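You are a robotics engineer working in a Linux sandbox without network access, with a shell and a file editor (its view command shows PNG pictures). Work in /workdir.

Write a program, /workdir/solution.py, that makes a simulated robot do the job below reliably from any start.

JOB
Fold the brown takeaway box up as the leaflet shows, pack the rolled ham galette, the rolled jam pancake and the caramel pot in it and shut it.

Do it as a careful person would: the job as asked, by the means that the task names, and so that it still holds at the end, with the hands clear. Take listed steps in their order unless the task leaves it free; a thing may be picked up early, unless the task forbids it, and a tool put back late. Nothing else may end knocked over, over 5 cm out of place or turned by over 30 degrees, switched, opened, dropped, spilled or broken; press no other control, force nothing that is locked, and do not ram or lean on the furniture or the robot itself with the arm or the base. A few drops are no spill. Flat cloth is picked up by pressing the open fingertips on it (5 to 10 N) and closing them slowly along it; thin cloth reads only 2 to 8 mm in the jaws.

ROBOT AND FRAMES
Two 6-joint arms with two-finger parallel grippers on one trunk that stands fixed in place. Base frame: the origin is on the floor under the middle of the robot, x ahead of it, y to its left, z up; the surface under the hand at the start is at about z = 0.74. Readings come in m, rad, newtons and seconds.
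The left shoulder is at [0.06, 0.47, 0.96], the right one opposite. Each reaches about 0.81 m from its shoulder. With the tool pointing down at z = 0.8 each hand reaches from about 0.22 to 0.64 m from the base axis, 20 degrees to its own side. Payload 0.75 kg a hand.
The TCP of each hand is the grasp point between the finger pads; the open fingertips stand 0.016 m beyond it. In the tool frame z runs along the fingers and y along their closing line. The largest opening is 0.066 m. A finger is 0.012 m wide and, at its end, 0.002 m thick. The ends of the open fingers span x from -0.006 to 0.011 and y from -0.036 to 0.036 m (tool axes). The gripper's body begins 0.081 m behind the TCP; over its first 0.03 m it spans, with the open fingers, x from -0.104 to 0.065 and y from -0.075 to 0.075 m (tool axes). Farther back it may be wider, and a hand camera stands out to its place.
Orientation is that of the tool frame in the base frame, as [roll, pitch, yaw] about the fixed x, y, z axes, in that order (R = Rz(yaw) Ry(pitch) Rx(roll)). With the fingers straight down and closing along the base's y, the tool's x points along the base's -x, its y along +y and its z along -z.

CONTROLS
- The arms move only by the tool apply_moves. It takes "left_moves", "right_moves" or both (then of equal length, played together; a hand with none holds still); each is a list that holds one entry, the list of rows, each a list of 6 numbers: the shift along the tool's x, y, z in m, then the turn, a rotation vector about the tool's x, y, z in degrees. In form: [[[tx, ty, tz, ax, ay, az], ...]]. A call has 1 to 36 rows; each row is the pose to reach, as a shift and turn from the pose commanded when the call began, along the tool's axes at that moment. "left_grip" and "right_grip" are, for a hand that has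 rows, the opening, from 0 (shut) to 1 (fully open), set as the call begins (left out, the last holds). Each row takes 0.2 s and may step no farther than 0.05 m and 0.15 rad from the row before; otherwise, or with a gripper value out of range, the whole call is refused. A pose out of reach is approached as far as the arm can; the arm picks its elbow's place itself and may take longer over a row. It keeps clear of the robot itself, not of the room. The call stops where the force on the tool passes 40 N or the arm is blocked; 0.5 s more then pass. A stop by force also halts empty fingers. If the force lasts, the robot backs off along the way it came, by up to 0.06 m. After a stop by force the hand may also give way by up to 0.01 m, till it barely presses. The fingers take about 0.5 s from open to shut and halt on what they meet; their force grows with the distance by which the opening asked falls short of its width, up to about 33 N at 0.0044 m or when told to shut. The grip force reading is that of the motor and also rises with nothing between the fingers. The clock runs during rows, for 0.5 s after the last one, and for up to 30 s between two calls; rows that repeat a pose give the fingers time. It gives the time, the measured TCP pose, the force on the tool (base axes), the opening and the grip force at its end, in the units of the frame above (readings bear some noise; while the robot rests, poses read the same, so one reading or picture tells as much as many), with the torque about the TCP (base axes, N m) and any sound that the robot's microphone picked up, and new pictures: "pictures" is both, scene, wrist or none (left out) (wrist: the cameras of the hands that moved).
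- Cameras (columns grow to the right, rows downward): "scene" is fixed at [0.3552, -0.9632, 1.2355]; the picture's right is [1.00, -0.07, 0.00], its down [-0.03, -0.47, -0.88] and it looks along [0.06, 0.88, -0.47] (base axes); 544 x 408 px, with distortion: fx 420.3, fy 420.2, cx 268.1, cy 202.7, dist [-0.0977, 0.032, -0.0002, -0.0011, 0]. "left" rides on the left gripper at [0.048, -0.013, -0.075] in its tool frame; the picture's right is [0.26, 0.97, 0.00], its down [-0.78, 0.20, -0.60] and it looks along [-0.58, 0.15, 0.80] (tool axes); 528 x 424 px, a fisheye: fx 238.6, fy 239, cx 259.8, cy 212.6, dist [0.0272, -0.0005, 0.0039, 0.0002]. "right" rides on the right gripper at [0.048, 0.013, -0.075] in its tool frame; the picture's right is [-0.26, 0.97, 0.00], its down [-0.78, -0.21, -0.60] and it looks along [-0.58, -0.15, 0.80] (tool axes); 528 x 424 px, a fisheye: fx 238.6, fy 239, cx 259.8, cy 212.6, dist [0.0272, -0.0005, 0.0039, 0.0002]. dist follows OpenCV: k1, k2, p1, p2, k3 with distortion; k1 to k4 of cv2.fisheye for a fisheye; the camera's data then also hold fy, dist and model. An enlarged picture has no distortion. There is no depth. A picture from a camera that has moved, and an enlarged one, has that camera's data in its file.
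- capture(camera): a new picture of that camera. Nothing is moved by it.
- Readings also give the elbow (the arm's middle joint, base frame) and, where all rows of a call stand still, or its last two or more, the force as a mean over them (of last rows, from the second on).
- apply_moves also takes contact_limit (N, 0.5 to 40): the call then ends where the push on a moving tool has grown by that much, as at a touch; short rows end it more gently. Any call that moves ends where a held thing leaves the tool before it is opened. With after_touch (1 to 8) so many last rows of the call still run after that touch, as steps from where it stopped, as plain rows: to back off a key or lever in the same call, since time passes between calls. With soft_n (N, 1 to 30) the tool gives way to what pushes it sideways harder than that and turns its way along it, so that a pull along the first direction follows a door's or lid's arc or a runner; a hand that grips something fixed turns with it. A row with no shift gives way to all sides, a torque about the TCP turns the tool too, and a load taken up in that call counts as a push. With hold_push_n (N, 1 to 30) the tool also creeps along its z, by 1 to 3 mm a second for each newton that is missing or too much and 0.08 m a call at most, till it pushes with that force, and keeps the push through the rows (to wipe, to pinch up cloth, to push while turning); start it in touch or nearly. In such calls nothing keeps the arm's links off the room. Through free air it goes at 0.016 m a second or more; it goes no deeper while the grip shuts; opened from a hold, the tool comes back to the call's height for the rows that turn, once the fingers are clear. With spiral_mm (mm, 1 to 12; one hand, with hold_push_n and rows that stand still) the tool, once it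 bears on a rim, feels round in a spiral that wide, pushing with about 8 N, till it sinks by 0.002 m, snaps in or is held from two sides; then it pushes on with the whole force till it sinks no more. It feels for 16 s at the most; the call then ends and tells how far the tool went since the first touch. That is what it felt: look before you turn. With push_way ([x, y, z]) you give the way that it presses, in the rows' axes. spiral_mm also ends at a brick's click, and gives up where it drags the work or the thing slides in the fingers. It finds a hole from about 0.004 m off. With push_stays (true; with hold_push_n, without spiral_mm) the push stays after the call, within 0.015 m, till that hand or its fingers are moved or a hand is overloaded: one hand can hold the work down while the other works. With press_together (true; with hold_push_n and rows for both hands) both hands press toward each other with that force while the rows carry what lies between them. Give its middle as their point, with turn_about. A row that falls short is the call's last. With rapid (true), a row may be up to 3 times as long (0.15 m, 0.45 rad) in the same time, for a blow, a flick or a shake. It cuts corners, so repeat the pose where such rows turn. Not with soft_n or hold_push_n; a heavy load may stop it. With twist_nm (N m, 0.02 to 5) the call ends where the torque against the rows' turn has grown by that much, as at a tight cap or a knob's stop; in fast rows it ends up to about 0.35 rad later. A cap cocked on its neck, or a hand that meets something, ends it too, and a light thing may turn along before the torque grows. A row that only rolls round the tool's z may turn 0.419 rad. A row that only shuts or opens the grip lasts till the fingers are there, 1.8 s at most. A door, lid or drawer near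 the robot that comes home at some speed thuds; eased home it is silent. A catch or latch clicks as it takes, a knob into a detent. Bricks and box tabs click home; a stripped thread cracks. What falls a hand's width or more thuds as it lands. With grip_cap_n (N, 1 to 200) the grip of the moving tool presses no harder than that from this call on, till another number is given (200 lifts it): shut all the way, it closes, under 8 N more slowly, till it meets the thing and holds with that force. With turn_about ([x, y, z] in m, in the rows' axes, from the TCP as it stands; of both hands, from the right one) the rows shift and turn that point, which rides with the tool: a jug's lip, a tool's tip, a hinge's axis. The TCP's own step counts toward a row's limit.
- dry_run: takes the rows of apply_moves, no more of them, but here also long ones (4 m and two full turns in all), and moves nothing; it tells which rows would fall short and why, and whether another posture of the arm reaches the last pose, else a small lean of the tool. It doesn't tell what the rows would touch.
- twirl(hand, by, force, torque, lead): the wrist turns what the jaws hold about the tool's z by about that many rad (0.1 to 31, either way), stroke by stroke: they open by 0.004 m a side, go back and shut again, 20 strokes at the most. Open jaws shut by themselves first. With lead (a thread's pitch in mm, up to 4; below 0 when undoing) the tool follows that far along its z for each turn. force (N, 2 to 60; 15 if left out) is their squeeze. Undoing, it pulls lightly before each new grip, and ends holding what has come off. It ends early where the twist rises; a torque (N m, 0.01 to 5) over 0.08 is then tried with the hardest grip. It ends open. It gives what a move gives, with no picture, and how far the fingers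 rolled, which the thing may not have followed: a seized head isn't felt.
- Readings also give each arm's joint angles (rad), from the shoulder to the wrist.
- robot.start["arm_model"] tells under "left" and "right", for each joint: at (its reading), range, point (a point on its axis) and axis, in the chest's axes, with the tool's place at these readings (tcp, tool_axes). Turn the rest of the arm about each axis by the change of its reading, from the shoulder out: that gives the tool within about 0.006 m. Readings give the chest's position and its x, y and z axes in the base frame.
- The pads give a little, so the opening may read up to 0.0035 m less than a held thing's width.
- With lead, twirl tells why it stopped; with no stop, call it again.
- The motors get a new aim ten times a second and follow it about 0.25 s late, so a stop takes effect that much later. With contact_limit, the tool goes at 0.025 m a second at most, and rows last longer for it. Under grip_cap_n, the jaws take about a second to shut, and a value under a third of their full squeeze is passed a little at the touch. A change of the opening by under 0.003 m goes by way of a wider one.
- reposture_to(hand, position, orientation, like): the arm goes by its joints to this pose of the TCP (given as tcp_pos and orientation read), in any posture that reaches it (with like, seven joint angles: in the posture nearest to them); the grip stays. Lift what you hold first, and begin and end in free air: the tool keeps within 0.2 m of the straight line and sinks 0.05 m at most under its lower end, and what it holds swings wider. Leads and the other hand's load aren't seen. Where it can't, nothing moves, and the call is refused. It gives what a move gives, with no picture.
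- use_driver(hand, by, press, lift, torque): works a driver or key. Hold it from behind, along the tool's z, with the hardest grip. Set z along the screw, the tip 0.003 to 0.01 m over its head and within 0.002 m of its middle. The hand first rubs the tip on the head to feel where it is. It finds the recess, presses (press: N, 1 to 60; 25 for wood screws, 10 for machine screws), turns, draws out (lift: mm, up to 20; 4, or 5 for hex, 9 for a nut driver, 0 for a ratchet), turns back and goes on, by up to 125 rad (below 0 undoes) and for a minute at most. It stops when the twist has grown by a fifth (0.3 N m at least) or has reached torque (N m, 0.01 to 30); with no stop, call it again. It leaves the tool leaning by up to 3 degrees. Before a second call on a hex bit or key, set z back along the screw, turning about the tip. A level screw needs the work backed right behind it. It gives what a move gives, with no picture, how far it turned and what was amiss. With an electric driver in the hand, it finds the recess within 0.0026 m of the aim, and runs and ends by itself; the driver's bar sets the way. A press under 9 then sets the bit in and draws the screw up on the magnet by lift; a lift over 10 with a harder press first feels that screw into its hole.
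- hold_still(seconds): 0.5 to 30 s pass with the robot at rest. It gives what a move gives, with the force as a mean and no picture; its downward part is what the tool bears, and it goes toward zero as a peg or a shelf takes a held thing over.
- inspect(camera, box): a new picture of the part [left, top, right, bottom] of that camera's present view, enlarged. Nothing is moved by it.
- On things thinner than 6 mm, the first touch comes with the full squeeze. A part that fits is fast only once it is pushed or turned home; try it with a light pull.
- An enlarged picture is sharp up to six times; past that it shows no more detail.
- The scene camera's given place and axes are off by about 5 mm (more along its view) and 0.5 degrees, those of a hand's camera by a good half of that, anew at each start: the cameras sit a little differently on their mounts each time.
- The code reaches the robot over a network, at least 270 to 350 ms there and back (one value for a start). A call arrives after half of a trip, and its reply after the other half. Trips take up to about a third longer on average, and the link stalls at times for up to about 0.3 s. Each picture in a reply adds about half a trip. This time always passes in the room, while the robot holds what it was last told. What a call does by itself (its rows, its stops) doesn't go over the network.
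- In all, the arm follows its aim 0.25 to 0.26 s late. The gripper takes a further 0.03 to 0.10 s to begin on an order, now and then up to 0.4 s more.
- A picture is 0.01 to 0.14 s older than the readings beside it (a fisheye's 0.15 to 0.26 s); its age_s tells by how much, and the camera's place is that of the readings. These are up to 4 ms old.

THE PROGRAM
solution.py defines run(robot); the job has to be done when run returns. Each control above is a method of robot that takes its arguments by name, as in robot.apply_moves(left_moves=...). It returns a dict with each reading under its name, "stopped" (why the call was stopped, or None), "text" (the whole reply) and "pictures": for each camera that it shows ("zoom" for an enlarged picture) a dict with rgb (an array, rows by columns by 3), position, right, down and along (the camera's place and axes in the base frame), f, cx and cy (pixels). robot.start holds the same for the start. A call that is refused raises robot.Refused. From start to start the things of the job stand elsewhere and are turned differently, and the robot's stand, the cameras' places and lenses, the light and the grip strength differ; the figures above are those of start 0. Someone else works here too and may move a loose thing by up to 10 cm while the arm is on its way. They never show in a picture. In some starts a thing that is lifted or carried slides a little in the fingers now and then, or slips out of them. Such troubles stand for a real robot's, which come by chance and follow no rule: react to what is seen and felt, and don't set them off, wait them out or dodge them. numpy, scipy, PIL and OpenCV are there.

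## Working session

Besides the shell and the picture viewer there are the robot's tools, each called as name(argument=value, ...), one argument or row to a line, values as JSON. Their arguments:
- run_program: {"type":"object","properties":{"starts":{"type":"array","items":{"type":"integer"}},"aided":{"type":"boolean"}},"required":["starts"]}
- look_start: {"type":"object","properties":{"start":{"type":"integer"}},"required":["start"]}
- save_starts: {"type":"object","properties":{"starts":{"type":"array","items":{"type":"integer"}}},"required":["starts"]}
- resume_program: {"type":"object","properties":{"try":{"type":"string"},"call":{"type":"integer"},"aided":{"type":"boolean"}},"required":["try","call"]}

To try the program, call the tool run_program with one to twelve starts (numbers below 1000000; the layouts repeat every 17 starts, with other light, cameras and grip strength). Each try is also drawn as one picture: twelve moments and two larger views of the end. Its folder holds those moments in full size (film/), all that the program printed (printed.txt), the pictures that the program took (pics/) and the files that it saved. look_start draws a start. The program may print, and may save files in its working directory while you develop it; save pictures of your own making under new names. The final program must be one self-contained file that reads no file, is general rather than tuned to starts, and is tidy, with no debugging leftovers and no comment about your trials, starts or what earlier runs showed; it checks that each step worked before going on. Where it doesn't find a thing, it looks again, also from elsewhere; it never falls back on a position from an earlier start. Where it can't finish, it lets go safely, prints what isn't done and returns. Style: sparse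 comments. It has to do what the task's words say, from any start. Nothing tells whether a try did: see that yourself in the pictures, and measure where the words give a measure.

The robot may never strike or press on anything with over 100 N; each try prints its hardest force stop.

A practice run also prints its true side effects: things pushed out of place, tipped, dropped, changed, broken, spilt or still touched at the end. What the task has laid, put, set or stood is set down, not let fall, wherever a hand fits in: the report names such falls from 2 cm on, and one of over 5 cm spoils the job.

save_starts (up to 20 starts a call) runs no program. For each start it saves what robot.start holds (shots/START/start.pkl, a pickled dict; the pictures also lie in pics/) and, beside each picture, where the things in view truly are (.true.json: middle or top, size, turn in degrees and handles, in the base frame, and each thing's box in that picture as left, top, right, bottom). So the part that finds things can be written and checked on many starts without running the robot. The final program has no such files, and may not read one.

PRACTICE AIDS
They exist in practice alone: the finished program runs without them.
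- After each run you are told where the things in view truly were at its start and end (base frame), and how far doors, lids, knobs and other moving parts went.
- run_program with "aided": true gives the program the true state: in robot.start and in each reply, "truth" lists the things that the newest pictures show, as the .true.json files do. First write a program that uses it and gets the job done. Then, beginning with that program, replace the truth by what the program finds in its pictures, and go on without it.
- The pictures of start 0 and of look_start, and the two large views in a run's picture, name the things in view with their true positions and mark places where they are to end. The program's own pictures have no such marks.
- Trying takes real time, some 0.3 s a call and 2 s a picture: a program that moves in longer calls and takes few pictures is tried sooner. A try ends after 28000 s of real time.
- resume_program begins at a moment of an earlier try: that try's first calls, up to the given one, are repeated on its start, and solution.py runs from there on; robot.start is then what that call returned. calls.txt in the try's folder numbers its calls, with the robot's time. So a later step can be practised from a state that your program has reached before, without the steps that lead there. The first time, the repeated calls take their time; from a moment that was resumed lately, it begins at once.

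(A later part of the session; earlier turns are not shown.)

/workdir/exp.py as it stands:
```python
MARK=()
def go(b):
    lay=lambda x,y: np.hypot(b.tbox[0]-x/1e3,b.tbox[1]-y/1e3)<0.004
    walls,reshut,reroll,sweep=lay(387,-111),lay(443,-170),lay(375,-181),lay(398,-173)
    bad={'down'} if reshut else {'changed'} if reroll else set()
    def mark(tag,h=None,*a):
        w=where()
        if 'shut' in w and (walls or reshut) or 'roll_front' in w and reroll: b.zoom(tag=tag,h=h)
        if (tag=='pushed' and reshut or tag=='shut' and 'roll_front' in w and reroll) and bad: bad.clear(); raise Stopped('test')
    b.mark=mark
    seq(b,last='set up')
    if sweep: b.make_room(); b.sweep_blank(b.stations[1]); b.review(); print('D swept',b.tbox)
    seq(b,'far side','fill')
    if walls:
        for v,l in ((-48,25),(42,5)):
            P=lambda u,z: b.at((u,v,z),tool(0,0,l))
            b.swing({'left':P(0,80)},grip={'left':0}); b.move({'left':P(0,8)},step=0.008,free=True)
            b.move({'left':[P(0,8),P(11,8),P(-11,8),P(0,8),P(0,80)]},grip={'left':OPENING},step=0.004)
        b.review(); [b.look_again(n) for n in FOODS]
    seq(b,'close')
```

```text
truly, at the end (base frame, m): brown takeaway box middle [0.376, -0.092, 0.741], turned 177.0 degrees; rolled ham galette middle [0.489, 0.182, 0.752], turned 121.0 degrees; brown takeaway box inside top [0.376, -0.094, 0.743], turned 177.0 degrees; rolled jam pancake middle [0.37, 0.169, 0.752], turned -90.0 degrees; caramel pot middle [0.563, 0.241, 0.749], turned -15.0 degrees; brown takeaway box inner wall middle [0.382, 0.023, 0.816], turned to 7.1 degrees (shut 90.0, open 0.0); brown takeaway box wall top middle [0.382, 0.025, 0.786], turned to 37.1 degrees (shut 90.0, open 0.0); brown takeaway box back wall middle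 [0.37, -0.203, 0.741], turned to -0.0 degrees (shut 90.0, open 0.0); brown takeaway box front wall middle [0.381, 0.009, 0.762], turned to 51.2 degrees (shut 90.0, open 0.0); brown takeaway box lid middle [0.365, -0.308, 0.741], turned to -0.0 degrees (shut 90.0, open 0.0); brown takeaway box left back ear middle [0.473, -0.207, 0.766], turned to -0.4 degrees (shut 90.0, open 0.0); brown takeaway box right back ear middle [0.266, -0.197, 0.766], turned to -0.2 degrees (shut 90.0, open 0.0); brown takeaway box right front ear middle [0.302, -0.002, 0.778], turned to 79.7 degrees (shut 90.0, open 0.0); brown takeaway box left front ear middle [0.456, -0.007, 0.776], turned to 74.4 degrees (shut 90.0, open 0.0); brown takeaway box right lid wing middle [0.255, -0.306, 0.742], turned to 0.2 degrees (shut 90.0, open 0.0); brown takeaway box left lid wing middle [0.475, -0.317, 0.742], turned to 0.6 degrees (shut 90.0, open 0.0)
truly, parts that move: brown takeaway box right side turns from 90 (shut) to 0 (open) degrees: 0 at the start, 0 to 129.5 on the way, 65.8 at the end; brown takeaway box back wall turns from 90 (shut) to 0 (open) degrees: -0 at the start, -0.8 to 0.3 on the way, -0 at the end; brown takeaway box right back ear turns from 90 (shut) to 0 (open) degrees: 0 at the start, -2.8 to 0.6 on the way, -0.2 at the end; brown takeaway box front wall turns from 90 (shut) to 0 (open) degrees: -0 at the start, -0 to 90.8 on the way, 51.2 at the end; brown takeaway box right front ear turns from 90 (shut) to 0 (open) degrees: -0 at the start, -0 to 155.7 on the way, 79.7 at the end; brown takeaway box wall top turns from 90 (shut) to 0 (open) degrees: -0 at the start, -0 to 66.9 on the way, 37.1 at the end; brown takeaway box left side turns from 90 (shut) to 0 (open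) degrees: 0 at the start, 0 to 137.8 on the way, 70.9 at the end; brown takeaway box inner wall turns from 90 (shut) to 0 (open) degrees: -0 at the start, -0 to 18.9 on the way, 7.1 at the end
Traceback (most recent call last):
  File "solution.py", line 1741, in run
    finally: b.save()
             ~~~~~~^^
  File "solution.py", line 1639, in save
    def save(s): pickle.dump(s.log,open('log.pkl','wb'))
                 ~~~~~~~~~~~^^^^^^^^^^^^^^^^^^^^^^^^^^^^
AttributeError: Can't get local object 'go.<locals>.mark'

start 17: the program crashed; ended at 912 s after 426 calls; force stops 0; side effects: none; picture: runs/070_start17/film.png
truly, at the start (base frame, m): brown takeaway box middle [0.346, -0.168, 0.741], turned 171.0 degrees; rolled ham galette middle [0.456, 0.086, 0.752], turned -9.0 degrees; brown takeaway box inside top [0.346, -0.169, 0.743], turned 171.0 degrees; rolled jam pancake middle [0.381, 0.211, 0.752], turned 70.0 degrees; caramel pot middle [0.271, 0.222, 0.749], turned -9.0 degrees; brown takeaway box inner wall middle [0.372, 0.0, 0.741], turned to -0.0 degrees (shut 90.0, open 0.0); brown takeaway box right front ear middle [0.244, -0.041, 0.741], turned to -0.0 degrees (shut 90.0, open 0.0); brown takeaway box wall top middle [0.367, -0.029, 0.741], turned to -0.0 degrees (shut 90.0, open 0.0); brown takeaway box front wall middle [0.363, -0.058, 0.741], turned to -0.0 degrees (shut 90.0, open 0.0); brown takeaway box right side middle [0.227, -0.15, 0.741], turned to 0.0 degrees (shut 90.0, open 0.0); brown takeaway box left front ear middle [0.482, -0.077, 0.741], turned to -0.0 degrees (shut 90.0, open 0.0); brown takeaway box right back ear middle [0.211, -0.258, 0.741], turned to 0.0 degrees (shut 90.0, open 0.0);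 brown takeaway box back wall middle [0.33, -0.277, 0.741], turned to -0.0 degrees (shut 90.0, open 0.0); brown takeaway box left side middle [0.466, -0.186, 0.741], turned to 0.0 degrees (shut 90.0, open 0.0); brown takeaway box left back ear middle [0.449, -0.295, 0.741], turned to 0.0 degrees (shut 90.0, open 0.0); brown takeaway box right lid wing middle [0.205, -0.368, 0.741], turned to 0.0 degrees (shut 90.0, open 0.0)
truly, at the end (base frame, m): brown takeaway box wall top middle [0.372, 0.049, 0.795], turned to 88.3 degrees (shut 90.0, open 0.0); brown takeaway box front wall middle [0.372, 0.053, 0.768], turned to 89.5 degrees (shut 90.0, open 0.0); brown takeaway box inner wall middle [0.372, 0.046, 0.769], turned to 91.1 degrees (shut 90.0, open 0.0); brown takeaway box lid middle [0.372, -0.037, 0.792], turned to 91.9 degrees (shut 90.0, open 0.0); brown takeaway box right side middle [0.278, -0.032, 0.768], turned to 89.4 degrees (shut 90.0, open 0.0); brown takeaway box left side middle [0.467, -0.032, 0.768], turned to 89.4 degrees (shut 90.0, open 0.0); brown takeaway box back wall middle [0.372, -0.116, 0.768], turned to 89.9 degrees (shut 90.0, open 0.0); box leaflet middle [0.725, -0.267, 0.873], turned -83.0 degrees
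truly, parts that move: brown takeaway box inner wall turns from 90 (shut) to 0 (open) degrees: -0 at the start, -0 to 109.4 on the way, 91.1 at the end; brown takeaway box right front ear turns from 90 (shut) to 0 (open) degrees: -0 at the start, -0 to 153.8 on the way, 89.6 at the end; brown takeaway box wall top turns from 90 (shut) to 0 (open) degrees: -0 at the start, -0 to 96.5 on the way, 88.3 at the end; brown takeaway box front wall turns from 90 (shut) to 0 (open) degrees: -0 at the start, -0 to 90.6 on the way, 89.5 at the end; brown takeaway box right side turns from 90 (shut) to 0 (open) degrees: 0 at the start, 0 to 128.1 on the way, 89.4 at the end; brown takeaway box left front ear turns from 90 (shut) to 0 (open) degrees: -0 at the start, -2.6 to 134.2 on the way, 89.6 at the end; brown takeaway box right back ear turns from 90 (shut) to 0 (open) degrees: 0 at the start, -2.1 to 165.3 on the way, 89.6 at the end; brown takeaway box back wall turns from 90 (shut) to 0 (open) degrees: -0 at the start, -0.7 to 90.5 on the way, 89.9 at the end
Traceback (most recent call last):
  File "solution.py", line 1741, in run
    finally: b.save()
             ~~~~~~^^
  File "solution.py", line 1639, in save
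    def save(s): pickle.dump(s.log,open('log.pkl','wb'))
                 ~~~~~~~~~~~^^^^^^^^^^^^^^^^^^^^^^^^^^^^
AttributeError: Can't get local object 'go.<locals>.mark'

start 19: the program crashed; ended at 486 s after 215 calls; force stops 0; side effects: none; picture: runs/070_start19/film.png
truly, at the start (base frame, m): brown takeaway box middle [0.387, -0.111, 0.741], turned 173.0 degrees; rolled ham galette middle [0.627, 0.096, 0.752], turned -46.0 degrees; brown takeaway box inside top [0.386, -0.112, 0.743], turned 173.0 degrees; rolled jam pancake middle [0.46, 0.161, 0.752], turned 18.0 degrees; caramel pot middle [0.311, 0.138, 0.749], turned 36.0 degrees; brown takeaway box right side middle [0.267, -0.095, 0.741], turned to -0.0 degrees (shut 90.0, open 0.0); brown takeaway box inner wall middle [0.408, 0.058, 0.741], turned to -0.0 degrees (shut 90.0, open 0.0); brown takeaway box right back ear middle [0.253, -0.205, 0.741], turned to 0.0 degrees (shut 90.0, open 0.0); brown takeaway box wall top middle [0.404, 0.029, 0.741], turned to -0.0 degrees (shut 90.0, open 0.0); brown takeaway box back wall middle [0.373, -0.221, 0.741], turned to -0.0 degrees (shut 90.0, open 0.0); brown takeaway box right front ear middle [0.281, 0.014, 0.741], turned to -0.0 degrees (shut 90.0, open 0.0); brown takeaway box front wall middle [0.401, -0.001, 0.741], turned to -0.0 degrees (shut 90.0, open 0.0); brown takeaway box left side middle [0.506, -0.126, 0.741], turned to 0.0 degrees (shut 90.0, open 0.0); brown takeaway box left back ear middle [0.492, -0.235, 0.741], turned to 0.0 degrees (shut 90.0, open 0.0); brown takeaway box right lid wing middle [0.25, -0.315, 0.741], turned to 0.0 degrees (shut 90.0, open 0.0); brown takeaway box lid middle [0.359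, -0.325, 0.741], turned to 0.0 degrees (shut 90.0, open 0.0)
truly, at the end (base frame, m): brown takeaway box middle [0.461, -0.121, 0.742], turned 172.0 degrees; rolled ham galette middle [0.627, 0.096, 0.752], turned -46.0 degrees; brown takeaway box inside top [0.461, -0.122, 0.743], turned 172.0 degrees; rolled jam pancake middle [0.46, 0.161, 0.752], turned 18.0 degrees; caramel pot middle [0.34, 0.242, 0.749], turned 37.0 degrees; brown takeaway box lid middle [0.432, -0.335, 0.741], turned to 0.0 degrees (shut 90.0, open 0.0); brown takeaway box back wall middle [0.446, -0.23, 0.741], turned to 0.0 degrees (shut 90.0, open 0.0); brown takeaway box inner wall middle [0.485, 0.048, 0.742], turned to 0.0 degrees (shut 90.0, open 0.0); brown takeaway box wall top middle [0.481, 0.019, 0.741], turned to 0.0 degrees (shut 90.0, open 0.0); brown takeaway box right front ear middle [0.357, 0.005, 0.742], turned to 0.3 degrees (shut 90.0, open 0.0); brown takeaway box front wall middle [0.477, -0.011, 0.742], turned to -0.0 degrees (shut 90.0, open 0.0); brown takeaway box right lid wing middle [0.322, -0.323, 0.742], turned to 0.2 degrees (shut 90.0, open 0.0); brown takeaway box left back ear middle [0.549, -0.244, 0.766], turned to -0.6 degrees (shut 90.0, open 0.0); brown takeaway box right back ear middle [0.327, -0.213, 0.742], turned to -0.0 degrees (shut 90.0, open 0.0); brown takeaway box left lid wing middle [0.54, -0.353, 0.742], turned to 0.2 degrees (shut 90.0, open 0.0); brown takeaway box lid flap middle [0.418, -0.435, 0.742], turned to 0.0 degrees (shut 90.0, open 0.0)
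truly, parts that move: brown takeaway box right side turns from 90 (shut) to 0 (open) degrees: -0 at the start, -0 to 0.3 on the way, 0 at the end; brown takeaway box inner wall turns from 90 (shut) to 0 (open) degrees: -0 at the start, -0 to -0 on the way, 0 at the end; brown takeaway box right back ear turns from 90 (shut) to 0 (open) degrees: 0 at the start, -0.1 to 0.7 on the way, -0 at the end; brown takeaway box wall top turns from 90 (shut) to 0 (open) degrees: -0 at the start, -0 to -0 on the way, 0 at the end; brown takeaway box back wall turns from 90 (shut) to 0 (open) degrees: -0 at the start, -0.4 to 0.2 on the way, 0 at the end; brown takeaway box right front ear turns from 90 (shut) to 0 (open) degrees: -0 at the start, -0 to 0.6 on the way, 0.3 at the end; brown takeaway box front wall turns from 90 (shut) to 0 (open) degrees: -0 at the start, -0 to 0.5 on the way, -0 at the end; brown takeaway box left side turns from 90 (shut) to 0 (open) degrees: 0 at the start, 0 to 136.6 on the way, 70.4 at the end
Traceback (most recent call last):
  File "solution.py", line 1741, in run
    finally: b.save()
             ~~~~~~^^
  File "solution.py", line 1639, in save
    def save(s): pickle.dump(s.log,open('log.pkl','wb'))
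                 ~~~~~~~~~~~^^^^^^^^^^^^^^^^^^^^^^^^^^^^
AttributeError: Can't get local object 'go.<locals>.mark'

start 21: the program crashed; ended at 929 s after 457 calls; force stops 1, the hardest at 40 N; side effects: none; picture: runs/070_start21/film.png
truly, at the start (base frame, m): brown takeaway box middle [0.443, -0.17, 0.741], turned -175.0 degrees; rolled ham galette middle [0.573, 0.129, 0.752], turned -94.0 degrees; brown takeaway box inside top [0.443, -0.172, 0.743], turned -175.0 degrees; rolled jam pancake middle [0.423, 0.247, 0.752], turned 57.0 degrees; caramel pot middle [0.321, 0.147, 0.749], turned 75.0 degrees; brown takeaway box inner wall middle [0.427, -0.001, 0.741], turned to -0.0 degrees (shut 90.0, open 0.0); brown takeaway box wall top middle [0.43, -0.03, 0.741], turned to -0.0 degrees (shut 90.0, open 0.0); brown takeaway box right front ear middle [0.313, -0.072, 0.741], turned to -0.0 degrees (shut 90.0, open 0.0); brown takeaway box right side middle [0.323, -0.181, 0.741], turned to 0.0 degrees (shut 90.0, open 0.0); brown takeaway box front wall middle [0.433, -0.06, 0.741], turned to -0.0 degrees (shut 90.0, open 0.0); brown takeaway box left front ear middle [0.553, -0.049, 0.741], turned to -0.0 degrees (shut 90.0, open 0.0); brown takeaway box right back ear middle [0.334, -0.291, 0.741], turned to 0.0 degrees (shut 90.0, open 0.0); brown takeaway box back wall middle [0.454, -0.28, 0.741], turned to -0.0 degrees (shut 90.0, open 0.0); brown takeaway box left side middle [0.563, -0.159, 0.741], turned to 0.0 degrees (shut 90.0, open 0.0); brown takeaway box left back ear middle [0.574, -0.268, 0.741], turned to 0.0 degrees (shut 90.0, open 0.0); brown takeaway box right lid wing middle [0.354, -0.399, 0.741], turned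 to 0.0 degrees (shut 90.0, open 0.0)
truly, at the end (base frame, m): brown takeaway box middle [0.376, -0.029, 0.741], turned -179.0 degrees; brown takeaway box wall top middle [0.375, 0.052, 0.795], turned to 87.0 degrees (shut 90.0, open 0.0); brown takeaway box front wall middle [0.375, 0.055, 0.768], turned to 89.5 degrees (shut 90.0, open 0.0); brown takeaway box inner wall middle [0.375, 0.048, 0.769], turned to 92.3 degrees (shut 90.0, open 0.0); brown takeaway box lid middle [0.376, -0.034, 0.791], turned to 92.7 degrees (shut 90.0, open 0.0); brown takeaway box right lid wing middle [0.287, -0.033, 0.771], turned to 92.8 degrees (shut 90.0, open 0.0); brown takeaway box right side middle [0.281, -0.03, 0.768], turned to 89.5 degrees (shut 90.0, open 0.0); brown takeaway box left lid wing middle [0.464, -0.031, 0.771], turned to 91.8 degrees (shut 90.0, open 0.0); brown takeaway box left side middle [0.47, -0.028, 0.768], turned to 89.5 degrees (shut 90.0, open 0.0); brown takeaway box back wall middle [0.376, -0.113, 0.768], turned to 89.8 degrees (shut 90.0, open 0.0); brown takeaway box right back ear middle [0.311, -0.111, 0.768], turned to 89.6 degrees (shut 90.0, open 0.0)
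truly, parts that move: brown takeaway box inner wall turns from 90 (shut) to 0 (open) degrees: -0 at the start, -0 to 109.8 on the way, 92.3 at the end; brown takeaway box wall top turns from 90 (shut) to 0 (open) degrees: -0 at the start, -0 to 97.1 on the way, 87 at the end; brown takeaway box right front ear turns from 90 (shut) to 0 (open) degrees: -0 at the start, -0.1 to 155.6 on the way, 89.6 at the end; brown takeaway box right side turns from 90 (shut) to 0 (open) degrees: 0 at the start, 0 to 133 on the way, 89.5 at the end; brown takeaway box front wall turns from 90 (shut) to 0 (open) degrees: -0 at the start, -0 to 90.6 on the way, 89.5 at the end; brown takeaway box left front ear turns from 90 (shut) to 0 (open) degrees: -0 at the start, -1.3 to 133.5 on the way, 89.6 at the end; brown takeaway box right back ear turns from 90 (shut) to 0 (open) degrees: 0 at the start, -2.1 to 162.4 on the way, 89.6 at the end; brown takeaway box back wall turns from 90 (shut) to 0 (open) degrees: -0 at the start, -0.9 to 90.5 on the way, 89.8 at the end
Traceback (most recent call last):
  File "solution.py", line 1741, in run
    finally: b.save()
             ~~~~~~^^
  File "solution.py", line 1639, in save
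    def save(s): pickle.dump(s.log,open('log.pkl','wb'))
                 ~~~~~~~~~~~^^^^^^^^^^^^^^^^^^^^^^^^^^^^
AttributeError: Can't get local object 'go.<locals>.mark'

start 24: the program crashed; ended at 749 s after 370 calls; force stops 3, the hardest at 40 N; side effects: none; picture: runs/070_start24/film.png
truly, at the start (base frame, m): brown takeaway box middle [0.375, -0.181, 0.741], turned 164.0 degrees; rolled ham galette middle [0.536, 0.095, 0.752], turned -24.0 degrees; brown takeaway box inside top [0.375, -0.182, 0.743], turned 164.0 degrees; rolled jam pancake middle [0.369, 0.114, 0.752], turned 86.0 degrees; caramel pot middle [0.341, 0.234, 0.749], turned 78.0 degrees; brown takeaway box right side middle [0.26, -0.146, 0.741], turned to 0.0 degrees (shut 90.0, open 0.0); brown takeaway box inner wall middle [0.423, -0.017, 0.741], turned to -0.0 degrees (shut 90.0, open 0.0); brown takeaway box right front ear middle [0.291, -0.041, 0.741], turned to -0.0 degrees (shut 90.0, open 0.0); brown takeaway box front wall middle [0.407, -0.074, 0.741], turned to -0.0 degrees (shut 90.0, open 0.0); brown takeaway box wall top middle [0.415, -0.046, 0.741], turned to -0.0 degrees (shut 90.0, open 0.0); brown takeaway box back wall middle [0.344, -0.287, 0.741], turned to -0.0 degrees (shut 90.0, open 0.0); brown takeaway box right back ear middle [0.228, -0.252, 0.741], turned to 0.0 degrees (shut 90.0, open 0.0); brown takeaway box left side middle [0.491, -0.215, 0.741], turned to 0.0 degrees (shut 90.0, open 0.0); brown takeaway box left front ear middle [0.522, -0.109, 0.741], turned to -0.0 degrees (shut 90.0, open 0.0); brown takeaway box left back ear middle [0.46, -0.32, 0.741], turned to 0.0 degrees (shut 90.0, open 0.0); brown takeaway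 box lid middle [0.314, -0.388, 0.741], turned to 0.0 degrees (shut 90.0, open 0.0)
truly, at the end (base frame, m): brown takeaway box middle [0.364, -0.069, 0.741], turned 180.0 degrees; rolled ham galette middle [0.536, 0.095, 0.752], turned -24.0 degrees; brown takeaway box inside top [0.364, -0.07, 0.743], turned 180.0 degrees; rolled jam pancake middle [0.416, 0.162, 0.752], turned 61.0 degrees; caramel pot middle [0.341, 0.234, 0.749], turned 78.0 degrees; brown takeaway box inner wall middle [0.364, 0.024, 0.804], turned to 40.0 degrees (shut 90.0, open 0.0); brown takeaway box wall top middle [0.365, 0.047, 0.787], turned to 55.5 degrees (shut 90.0, open 0.0); brown takeaway box front wall middle [0.365, 0.032, 0.762], turned to 51.8 degrees (shut 90.0, open 0.0); brown takeaway box lid middle [0.363, -0.285, 0.741], turned to -0.0 degrees (shut 90.0, open 0.0); brown takeaway box back wall middle [0.364, -0.18, 0.741], turned to 0.0 degrees (shut 90.0, open 0.0); brown takeaway box right front ear middle [0.287, 0.018, 0.777], turned to 78.5 degrees (shut 90.0, open 0.0); brown takeaway box left front ear middle [0.439, 0.012, 0.776], turned to 89.1 degrees (shut 90.0, open 0.0); brown takeaway box left back ear middle [0.466, -0.179, 0.767], turned to -0.4 degrees (shut 90.0, open 0.0); brown takeaway box right back ear middle [0.26, -0.178, 0.766], turned to 0.0 degrees (shut 90.0, open 0.0); brown takeaway box left lid wing middle [0.473, -0.289, 0.742], turned to 0.5 degrees (shut 90.0, open 0.0); brown takeaway box right lid wing middle [0.253, -0.288, 0.742], turned to 0.2 degrees (shut 90.0, open 0.0)
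truly, parts that move: brown takeaway box right side turns from 90 (shut) to 0 (open) degrees: 0 at the start, 0 to 133.1 on the way, 68.3 at the end; brown takeaway box inner wall turns from 90 (shut) to 0 (open) degrees: -0 at the start, -0 to 82.2 on the way, 40 at the end; brown takeaway box right front ear turns from 90 (shut) to 0 (open) degrees: -0 at the start, -0 to 152.9 on the way, 78.5 at the end; brown takeaway box front wall turns from 90 (shut) to 0 (open) degrees: -0 at the start, -0 to 90.7 on the way, 51.8 at the end; brown takeaway box wall top turns from 90 (shut) to 0 (open) degrees: -0 at the start, -0 to 97.3 on the way, 55.5 at the end; brown takeaway box back wall turns from 90 (shut) to 0 (open) degrees: -0 at the start, -0.4 to 0.5 on the way, 0 at the end; brown takeaway box right back ear turns from 90 (shut) to 0 (open) degrees: 0 at the start, -2 to 1.3 on the way, 0 at the end; brown takeaway box left side turns from 90 (shut) to 0 (open) degrees: 0 at the start, 0 to 137.1 on the way, 71.1 at the end
Traceback (most recent call last):
  File "solution.py", line 1741, in run
    finally: b.save()
             ~~~~~~^^
  File "solution.py", line 1639, in save
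    def save(s): pickle.dump(s.log,open('log.pkl','wb'))
                 ~~~~~~~~~~~^^^^^^^^^^^^^^^^^^^^^^^^^^^^
AttributeError: Can't get local object 'go.<locals>.mark'

start 27: the program crashed; ended at 376 s after 127 calls; force stops 0; side effects: none; picture: runs/070_start27/film.png
truly, at the start (base frame, m): brown takeaway box middle [0.398, -0.172, 0.741], turned -157.0 degrees; rolled ham galette middle [0.543, 0.2, 0.752], turned 7.0 degrees; brown takeaway box inside top [0.398, -0.174, 0.743], turned -157.0 degrees; rolled jam pancake middle [0.383, 0.099, 0.752], turned 67.0 degrees; caramel pot middle [0.288, 0.239, 0.749], turned -166.0 degrees; brown takeaway box right side middle [0.286, -0.219, 0.741], turned to 0.0 degrees (shut 90.0, open 0.0); brown takeaway box back wall middle [0.44, -0.275, 0.741], turned to -0.0 degrees (shut 90.0, open 0.0); brown takeaway box front wall middle [0.355, -0.07, 0.741], turned to -0.0 degrees (shut 90.0, open 0.0); brown takeaway box right back ear middle [0.329, -0.32, 0.741], turned to 0.0 degrees (shut 90.0, open 0.0); brown takeaway box right front ear middle [0.244, -0.117, 0.741], turned to -0.0 degrees (shut 90.0, open 0.0); brown takeaway box wall top middle [0.344, -0.042, 0.741], turned to -0.0 degrees (shut 90.0, open 0.0); brown takeaway box left side middle [0.509, -0.126, 0.741], turned to 0.0 degrees (shut 90.0, open 0.0); brown takeaway box inner wall middle [0.333, -0.015, 0.741], turned to -0.0 degrees (shut 90.0, open 0.0); brown takeaway box left back ear middle [0.551, -0.228, 0.741], turned to 0.0 degrees (shut 90.0, open 0.0); brown takeaway box left front ear middle [0.467, -0.025, 0.741], turned to -0.0 degrees (shut 90.0, open 0.0); brown takeaway box lid middle [0.481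, -0.372, 0.741], turned to 0.0 degrees (shut 90.0, open 0.0)
truly, at the end (base frame, m): brown takeaway box middle [0.398, -0.172, 0.741], turned -157.0 degrees; rolled ham galette middle [0.543, 0.2, 0.752], turned 7.0 degrees; brown takeaway box inside top [0.398, -0.174, 0.743], turned -157.0 degrees; rolled jam pancake middle [0.383, 0.099, 0.752], turned 67.0 degrees; caramel pot middle [0.288, 0.239, 0.749], turned -166.0 degrees; brown takeaway box right back ear middle [0.329, -0.32, 0.741], turned to 0.0 degrees (shut 90.0, open 0.0); brown takeaway box right lid wing middle [0.38, -0.417, 0.741], turned to 0.0 degrees (shut 90.0, open 0.0); brown takeaway box right side middle [0.286, -0.219, 0.741], turned to 0.0 degrees (shut 90.0, open 0.0); brown takeaway box back wall middle [0.44, -0.275, 0.741], turned to -0.0 degrees (shut 90.0, open 0.0); brown takeaway box lid middle [0.481, -0.372, 0.741], turned to 0.0 degrees (shut 90.0, open 0.0); brown takeaway box right front ear middle [0.244, -0.117, 0.741], turned to -0.0 degrees (shut 90.0, open 0.0); brown takeaway box lid flap middle [0.519, -0.465, 0.741], turned to 0.0 degrees (shut 90.0, open 0.0); brown takeaway box left back ear middle [0.551, -0.228, 0.741], turned to 0.0 degrees (shut 90.0, open 0.0); brown takeaway box left lid wing middle [0.584, -0.333, 0.741], turned to 0.0 degrees (shut 90.0, open 0.0); brown takeaway box front wall middle [0.355, -0.07, 0.741], turned to -0.0 degrees (shut 90.0, open 0.0); brown takeaway box left side middle [0.509, -0.126, 0.741], turned to 0.0 degrees (shut 90.0, open 0.0)
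truly, parts that move: brown takeaway box right side turns from 90 (shut) to 0 (open) degrees: 0 at the start, 0 to 0 on the way, 0 at the end; brown takeaway box back wall turns from 90 (shut) to 0 (open) degrees: -0 at the start, -0 to -0 on the way, -0 at the end; brown takeaway box front wall turns from 90 (shut) to 0 (open) degrees: -0 at the start, -0 to -0 on the way, -0 at the end; brown takeaway box right back ear turns from 90 (shut) to 0 (open) degrees: 0 at the start, 0 to 0 on the way, 0 at the end; brown takeaway box right front ear turns from 90 (shut) to 0 (open) degrees: -0 at the start, -0 to -0 on the way, -0 at the end; brown takeaway box wall top turns from 90 (shut) to 0 (open) degrees: -0 at the start, -0 to -0 on the way, -0 at the end; brown takeaway box left side turns from 90 (shut) to 0 (open) degrees: 0 at the start, 0 to 0 on the way, 0 at the end; brown takeaway box inner wall turns from 90 (shut) to 0 (open) degrees: -0 at the start, -0 to -0 on the way, -0 at the end
Traceback (most recent call last):
  File "solution.py", line 1741, in run
    finally: b.save()
             ~~~~~~^^
  File "solution.py", line 1639, in save
    def save(s): pickle.dump(s.log,open('log.pkl','wb'))
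                 ~~~~~~~~~~~^^^^^^^^^^^^^^^^^^^^^^^^^^^^
AttributeError: Can't get local object 'go.<locals>.mark'

start 30: the program crashed; ended at 376 s after 125 calls; force stops 0; side effects: none; picture: runs/070_start30/film.png
truly, at the start (base frame, m): brown takeaway box middle [0.373, -0.208, 0.741], turned 153.0 degrees; rolled ham galette middle [0.498, 0.215, 0.752], turned -104.0 degrees; brown takeaway box inside top [0.372, -0.21, 0.743], turned 153.0 degrees; rolled jam pancake middle [0.41, 0.116, 0.752], turned 101.0 degrees; caramel pot middle [0.257, 0.077, 0.749], turned 108.0 degrees; brown takeaway box right side middle [0.265, -0.154, 0.741], turned to 0.0 degrees (shut 90.0, open 0.0); brown takeaway box right front ear middle [0.315, -0.056, 0.741], turned to -0.0 degrees (shut 90.0, open 0.0); brown takeaway box front wall middle [0.423, -0.109, 0.741], turned to -0.0 degrees (shut 90.0, open 0.0); brown takeaway box wall top middle [0.436, -0.083, 0.741], turned to -0.0 degrees (shut 90.0, open 0.0); brown takeaway box right back ear middle [0.216, -0.252, 0.741], turned to 0.0 degrees (shut 90.0, open 0.0); brown takeaway box inner wall middle [0.45, -0.056, 0.741], turned to -0.0 degrees (shut 90.0, open 0.0); brown takeaway box back wall middle [0.323, -0.307, 0.741], turned to -0.0 degrees (shut 90.0, open 0.0); brown takeaway box left side middle [0.481, -0.263, 0.741], turned to 0.0 degrees (shut 90.0, open 0.0); brown takeaway box left front ear middle [0.53, -0.164, 0.741], turned to -0.0 degrees (shut 90.0, open 0.0); brown takeaway box left back ear middle [0.431, -0.361, 0.741], turned to 0.0 degrees (shut 90.0, open 0.0); brown takeaway box right lid wing middle [0.176, -0.354, 0.741], turned to 0.0 degrees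 (shut 90.0, open 0.0)
truly, at the end (base frame, m): brown takeaway box middle [0.373, -0.208, 0.741], turned 153.0 degrees; rolled ham galette middle [0.498, 0.215, 0.752], turned -104.0 degrees; brown takeaway box inside top [0.372, -0.21, 0.743], turned 153.0 degrees; rolled jam pancake middle [0.41, 0.116, 0.752], turned 101.0 degrees; caramel pot middle [0.257, 0.077, 0.749], turned 108.0 degrees; brown takeaway box back wall middle [0.323, -0.307, 0.741], turned to -0.0 degrees (shut 90.0, open 0.0); brown takeaway box lid middle [0.275, -0.401, 0.741], turned to -0.0 degrees (shut 90.0, open 0.0); brown takeaway box left back ear middle [0.431, -0.361, 0.741], turned to 0.0 degrees (shut 90.0, open 0.0); brown takeaway box left lid wing middle [0.372, -0.454, 0.741], turned to 0.0 degrees (shut 90.0, open 0.0); brown takeaway box right back ear middle [0.216, -0.252, 0.741], turned to 0.0 degrees (shut 90.0, open 0.0); brown takeaway box right lid wing middle [0.176, -0.354, 0.741], turned to 0.0 degrees (shut 90.0, open 0.0); brown takeaway box left side middle [0.481, -0.263, 0.741], turned to 0.0 degrees (shut 90.0, open 0.0); brown takeaway box right front ear middle [0.315, -0.056, 0.741], turned to -0.0 degrees (shut 90.0, open 0.0); brown takeaway box lid flap middle [0.23, -0.491, 0.741], turned to 0.0 degrees (shut 90.0, open 0.0); brown takeaway box right side middle [0.265, -0.154, 0.741], turned to 0.0 degrees (shut 90.0, open 0.0); brown takeaway box inner wall middle [0.45, -0.056, 0.741], turned to -0.0 degrees (shut 90.0, open 0.0)
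truly, parts that move: brown takeaway box right side turns from 90 (shut) to 0 (open) degrees: 0 at the start, 0 to 0 on the way, 0 at the end; brown takeaway box right front ear turns from 90 (shut) to 0 (open) degrees: -0 at the start, -0 to -0 on the way, -0 at the end; brown takeaway box front wall turns from 90 (shut) to 0 (open) degrees: -0 at the start, -0 to -0 on the way, -0 at the end; brown takeaway box wall top turns from 90 (shut) to 0 (open) degrees: -0 at the start, -0 to -0 on the way, -0 at the end; brown takeaway box right back ear turns from 90 (shut) to 0 (open) degrees: 0 at the start, 0 to 0 on the way, 0 at the end; brown takeaway box inner wall turns from 90 (shut) to 0 (open) degrees: -0 at the start, -0 to -0 on the way, -0 at the end; brown takeaway box back wall turns from 90 (shut) to 0 (open) degrees: -0 at the start, -0 to -0 on the way, -0 at the end; brown takeaway box left side turns from 90 (shut) to 0 (open) degrees: 0 at the start, 0 to 0 on the way, 0 at the end
Traceback (most recent call last):
  File "solution.py", line 1741, in run
    finally: b.save()
             ~~~~~~^^
  File "solution.py", line 1639, in save
    def save(s): pickle.dump(s.log,open('log.pkl','wb'))
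                 ~~~~~~~~~~~^^^^^^^^^^^^^^^^^^^^^^^^^^^^
AttributeError: Can't get local object 'go.<locals>.mark'

start 32: the program crashed; ended at 672 s after 237 calls; force stops 0; side effects: none; picture: runs/070_start32/film.png
truly, at the start (base frame, m): brown takeaway box middle [0.35, -0.109, 0.741], turned 148.0 degrees; rolled ham galette middle [0.511, 0.106, 0.752], turned 90.0 degrees; brown takeaway box inside top [0.349, -0.11, 0.743], turned 148.0 degrees; rolled jam pancake middle [0.282, 0.174, 0.752], turned 41.0 degrees; caramel pot middle [0.327, 0.317, 0.749], turned 96.0 degrees; brown takeaway box front wall middle [0.408, -0.015, 0.741], turned to -0.0 degrees (shut 90.0, open 0.0); brown takeaway box wall top middle [0.424, 0.011, 0.741], turned to -0.0 degrees (shut 90.0, open 0.0); brown takeaway box right front ear middle [0.305, 0.048, 0.741], turned to -0.0 degrees (shut 90.0, open 0.0); brown takeaway box right side middle [0.247, -0.045, 0.741], turned to 0.0 degrees (shut 90.0, open 0.0); brown takeaway box inner wall middle [0.439, 0.036, 0.741], turned to -0.0 degrees (shut 90.0, open 0.0); brown takeaway box left front ear middle [0.51, -0.079, 0.741], turned to -0.0 degrees (shut 90.0, open 0.0); brown takeaway box left side middle [0.453, -0.172, 0.741], turned to 0.0 degrees (shut 90.0, open 0.0); brown takeaway box back wall middle [0.292, -0.203, 0.741], turned to -0.0 degrees (shut 90.0, open 0.0); brown takeaway box right back ear middle [0.19, -0.139, 0.741], turned to 0.0 degrees (shut 90.0, open 0.0); brown takeaway box left back ear middle [0.395, -0.266, 0.741], turned to 0.0 degrees (shut 90.0, open 0.0); brown takeaway box lid middle [0.236, -0.293, 0.741], turned to 0.0 degrees (shut 90.0, open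 0.0)
truly, at the end (base frame, m): brown takeaway box middle [0.35, -0.109, 0.741], turned 148.0 degrees; rolled ham galette middle [0.474, 0.148, 0.752], turned 90.0 degrees; brown takeaway box inside top [0.349, -0.11, 0.743], turned 148.0 degrees; rolled jam pancake middle [0.282, 0.174, 0.752], turned 41.0 degrees; caramel pot middle [0.327, 0.317, 0.749], turned 96.0 degrees; brown takeaway box left lid wing middle [0.328, -0.353, 0.741], turned to 0.0 degrees (shut 90.0, open 0.0); brown takeaway box left back ear middle [0.395, -0.266, 0.741], turned to 0.0 degrees (shut 90.0, open 0.0); brown takeaway box lid middle [0.236, -0.293, 0.741], turned to 0.0 degrees (shut 90.0, open 0.0); brown takeaway box back wall middle [0.292, -0.203, 0.741], turned to -0.0 degrees (shut 90.0, open 0.0); brown takeaway box lid flap middle [0.183, -0.379, 0.741], turned to 0.0 degrees (shut 90.0, open 0.0); brown takeaway box inner wall middle [0.439, 0.036, 0.741], turned to -0.0 degrees (shut 90.0, open 0.0); brown takeaway box right front ear middle [0.305, 0.048, 0.741], turned to -0.0 degrees (shut 90.0, open 0.0); brown takeaway box wall top middle [0.424, 0.011, 0.741], turned to -0.0 degrees (shut 90.0, open 0.0); brown takeaway box front wall middle [0.408, -0.015, 0.741], turned to -0.0 degrees (shut 90.0, open 0.0); brown takeaway box left side middle [0.453, -0.172, 0.741], turned to 0.0 degrees (shut 90.0, open 0.0); brown takeaway box right lid wing middle [0.141, -0.238, 0.741], turned to 0.0 degrees (shut 90.0, open 0.0)
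truly, parts that move: brown takeaway box front wall turns from 90 (shut) to 0 (open) degrees: -0 at the start, -0 to -0 on the way, -0 at the end; brown takeaway box wall top turns from 90 (shut) to 0 (open) degrees: -0 at the start, -0 to -0 on the way, -0 at the end; brown takeaway box right front ear turns from 90 (shut) to 0 (open) degrees: -0 at the start, -0 to -0 on the way, -0 at the end; brown takeaway box right side turns from 90 (shut) to 0 (open) degrees: 0 at the start, 0 to 0 on the way, 0 at the end; brown takeaway box inner wall turns from 90 (shut) to 0 (open) degrees: -0 at the start, -0 to -0 on the way, -0 at the end; brown takeaway box left front ear turns from 90 (shut) to 0 (open) degrees: -0 at the start, -0 to -0 on the way, -0 at the end; brown takeaway box left side turns from 90 (shut) to 0 (open) degrees: 0 at the start, 0 to 0 on the way, 0 at the end; brown takeaway box back wall turns from 90 (shut) to 0 (open) degrees: -0 at the start, -0 to -0 on the way, -0 at the end
Traceback (most recent call last):
  File "solution.py", line 1741, in run
    finally: b.save()
             ~~~~~~^^
  File "solution.py", line 1639, in save
    def save(s): pickle.dump(s.log,open('log.pkl','wb'))
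                 ~~~~~~~~~~~^^^^^^^^^^^^^^^^^^^^^^^^^^^^
AttributeError: Can't get local object 'go.<locals>.mark'
```

```bash
cd /workdir && ls && wc -l core.py sight.py watch.py steps.py food.py job.py dev.py exp.py
```

```text
bak
bench.py
bshow.py
cal.pkl
calib.pkl
core.py
dev.py
exp.py
flat.py
food.py
hold.py
job.py
kin.py
l2.sh
last.sh
lg.py
lib0.py
lv.py
mk.sh
mo.py
mont.py
o.sh
off.py
pics
rect0.py
runs
shots
sight.py
solution.py
start0
steps.py
stiff.py
sub.py
t.py
t2.py
t3.py
t4.py
t5.py
t6.py
t7.py
vis.py
watch.py
z.sh
  296 core.py
  309 sight.py
  196 watch.py
  343 steps.py
  224 food.py
  206 job.py
  167 dev.py
   20 exp.py
 1761 total
```

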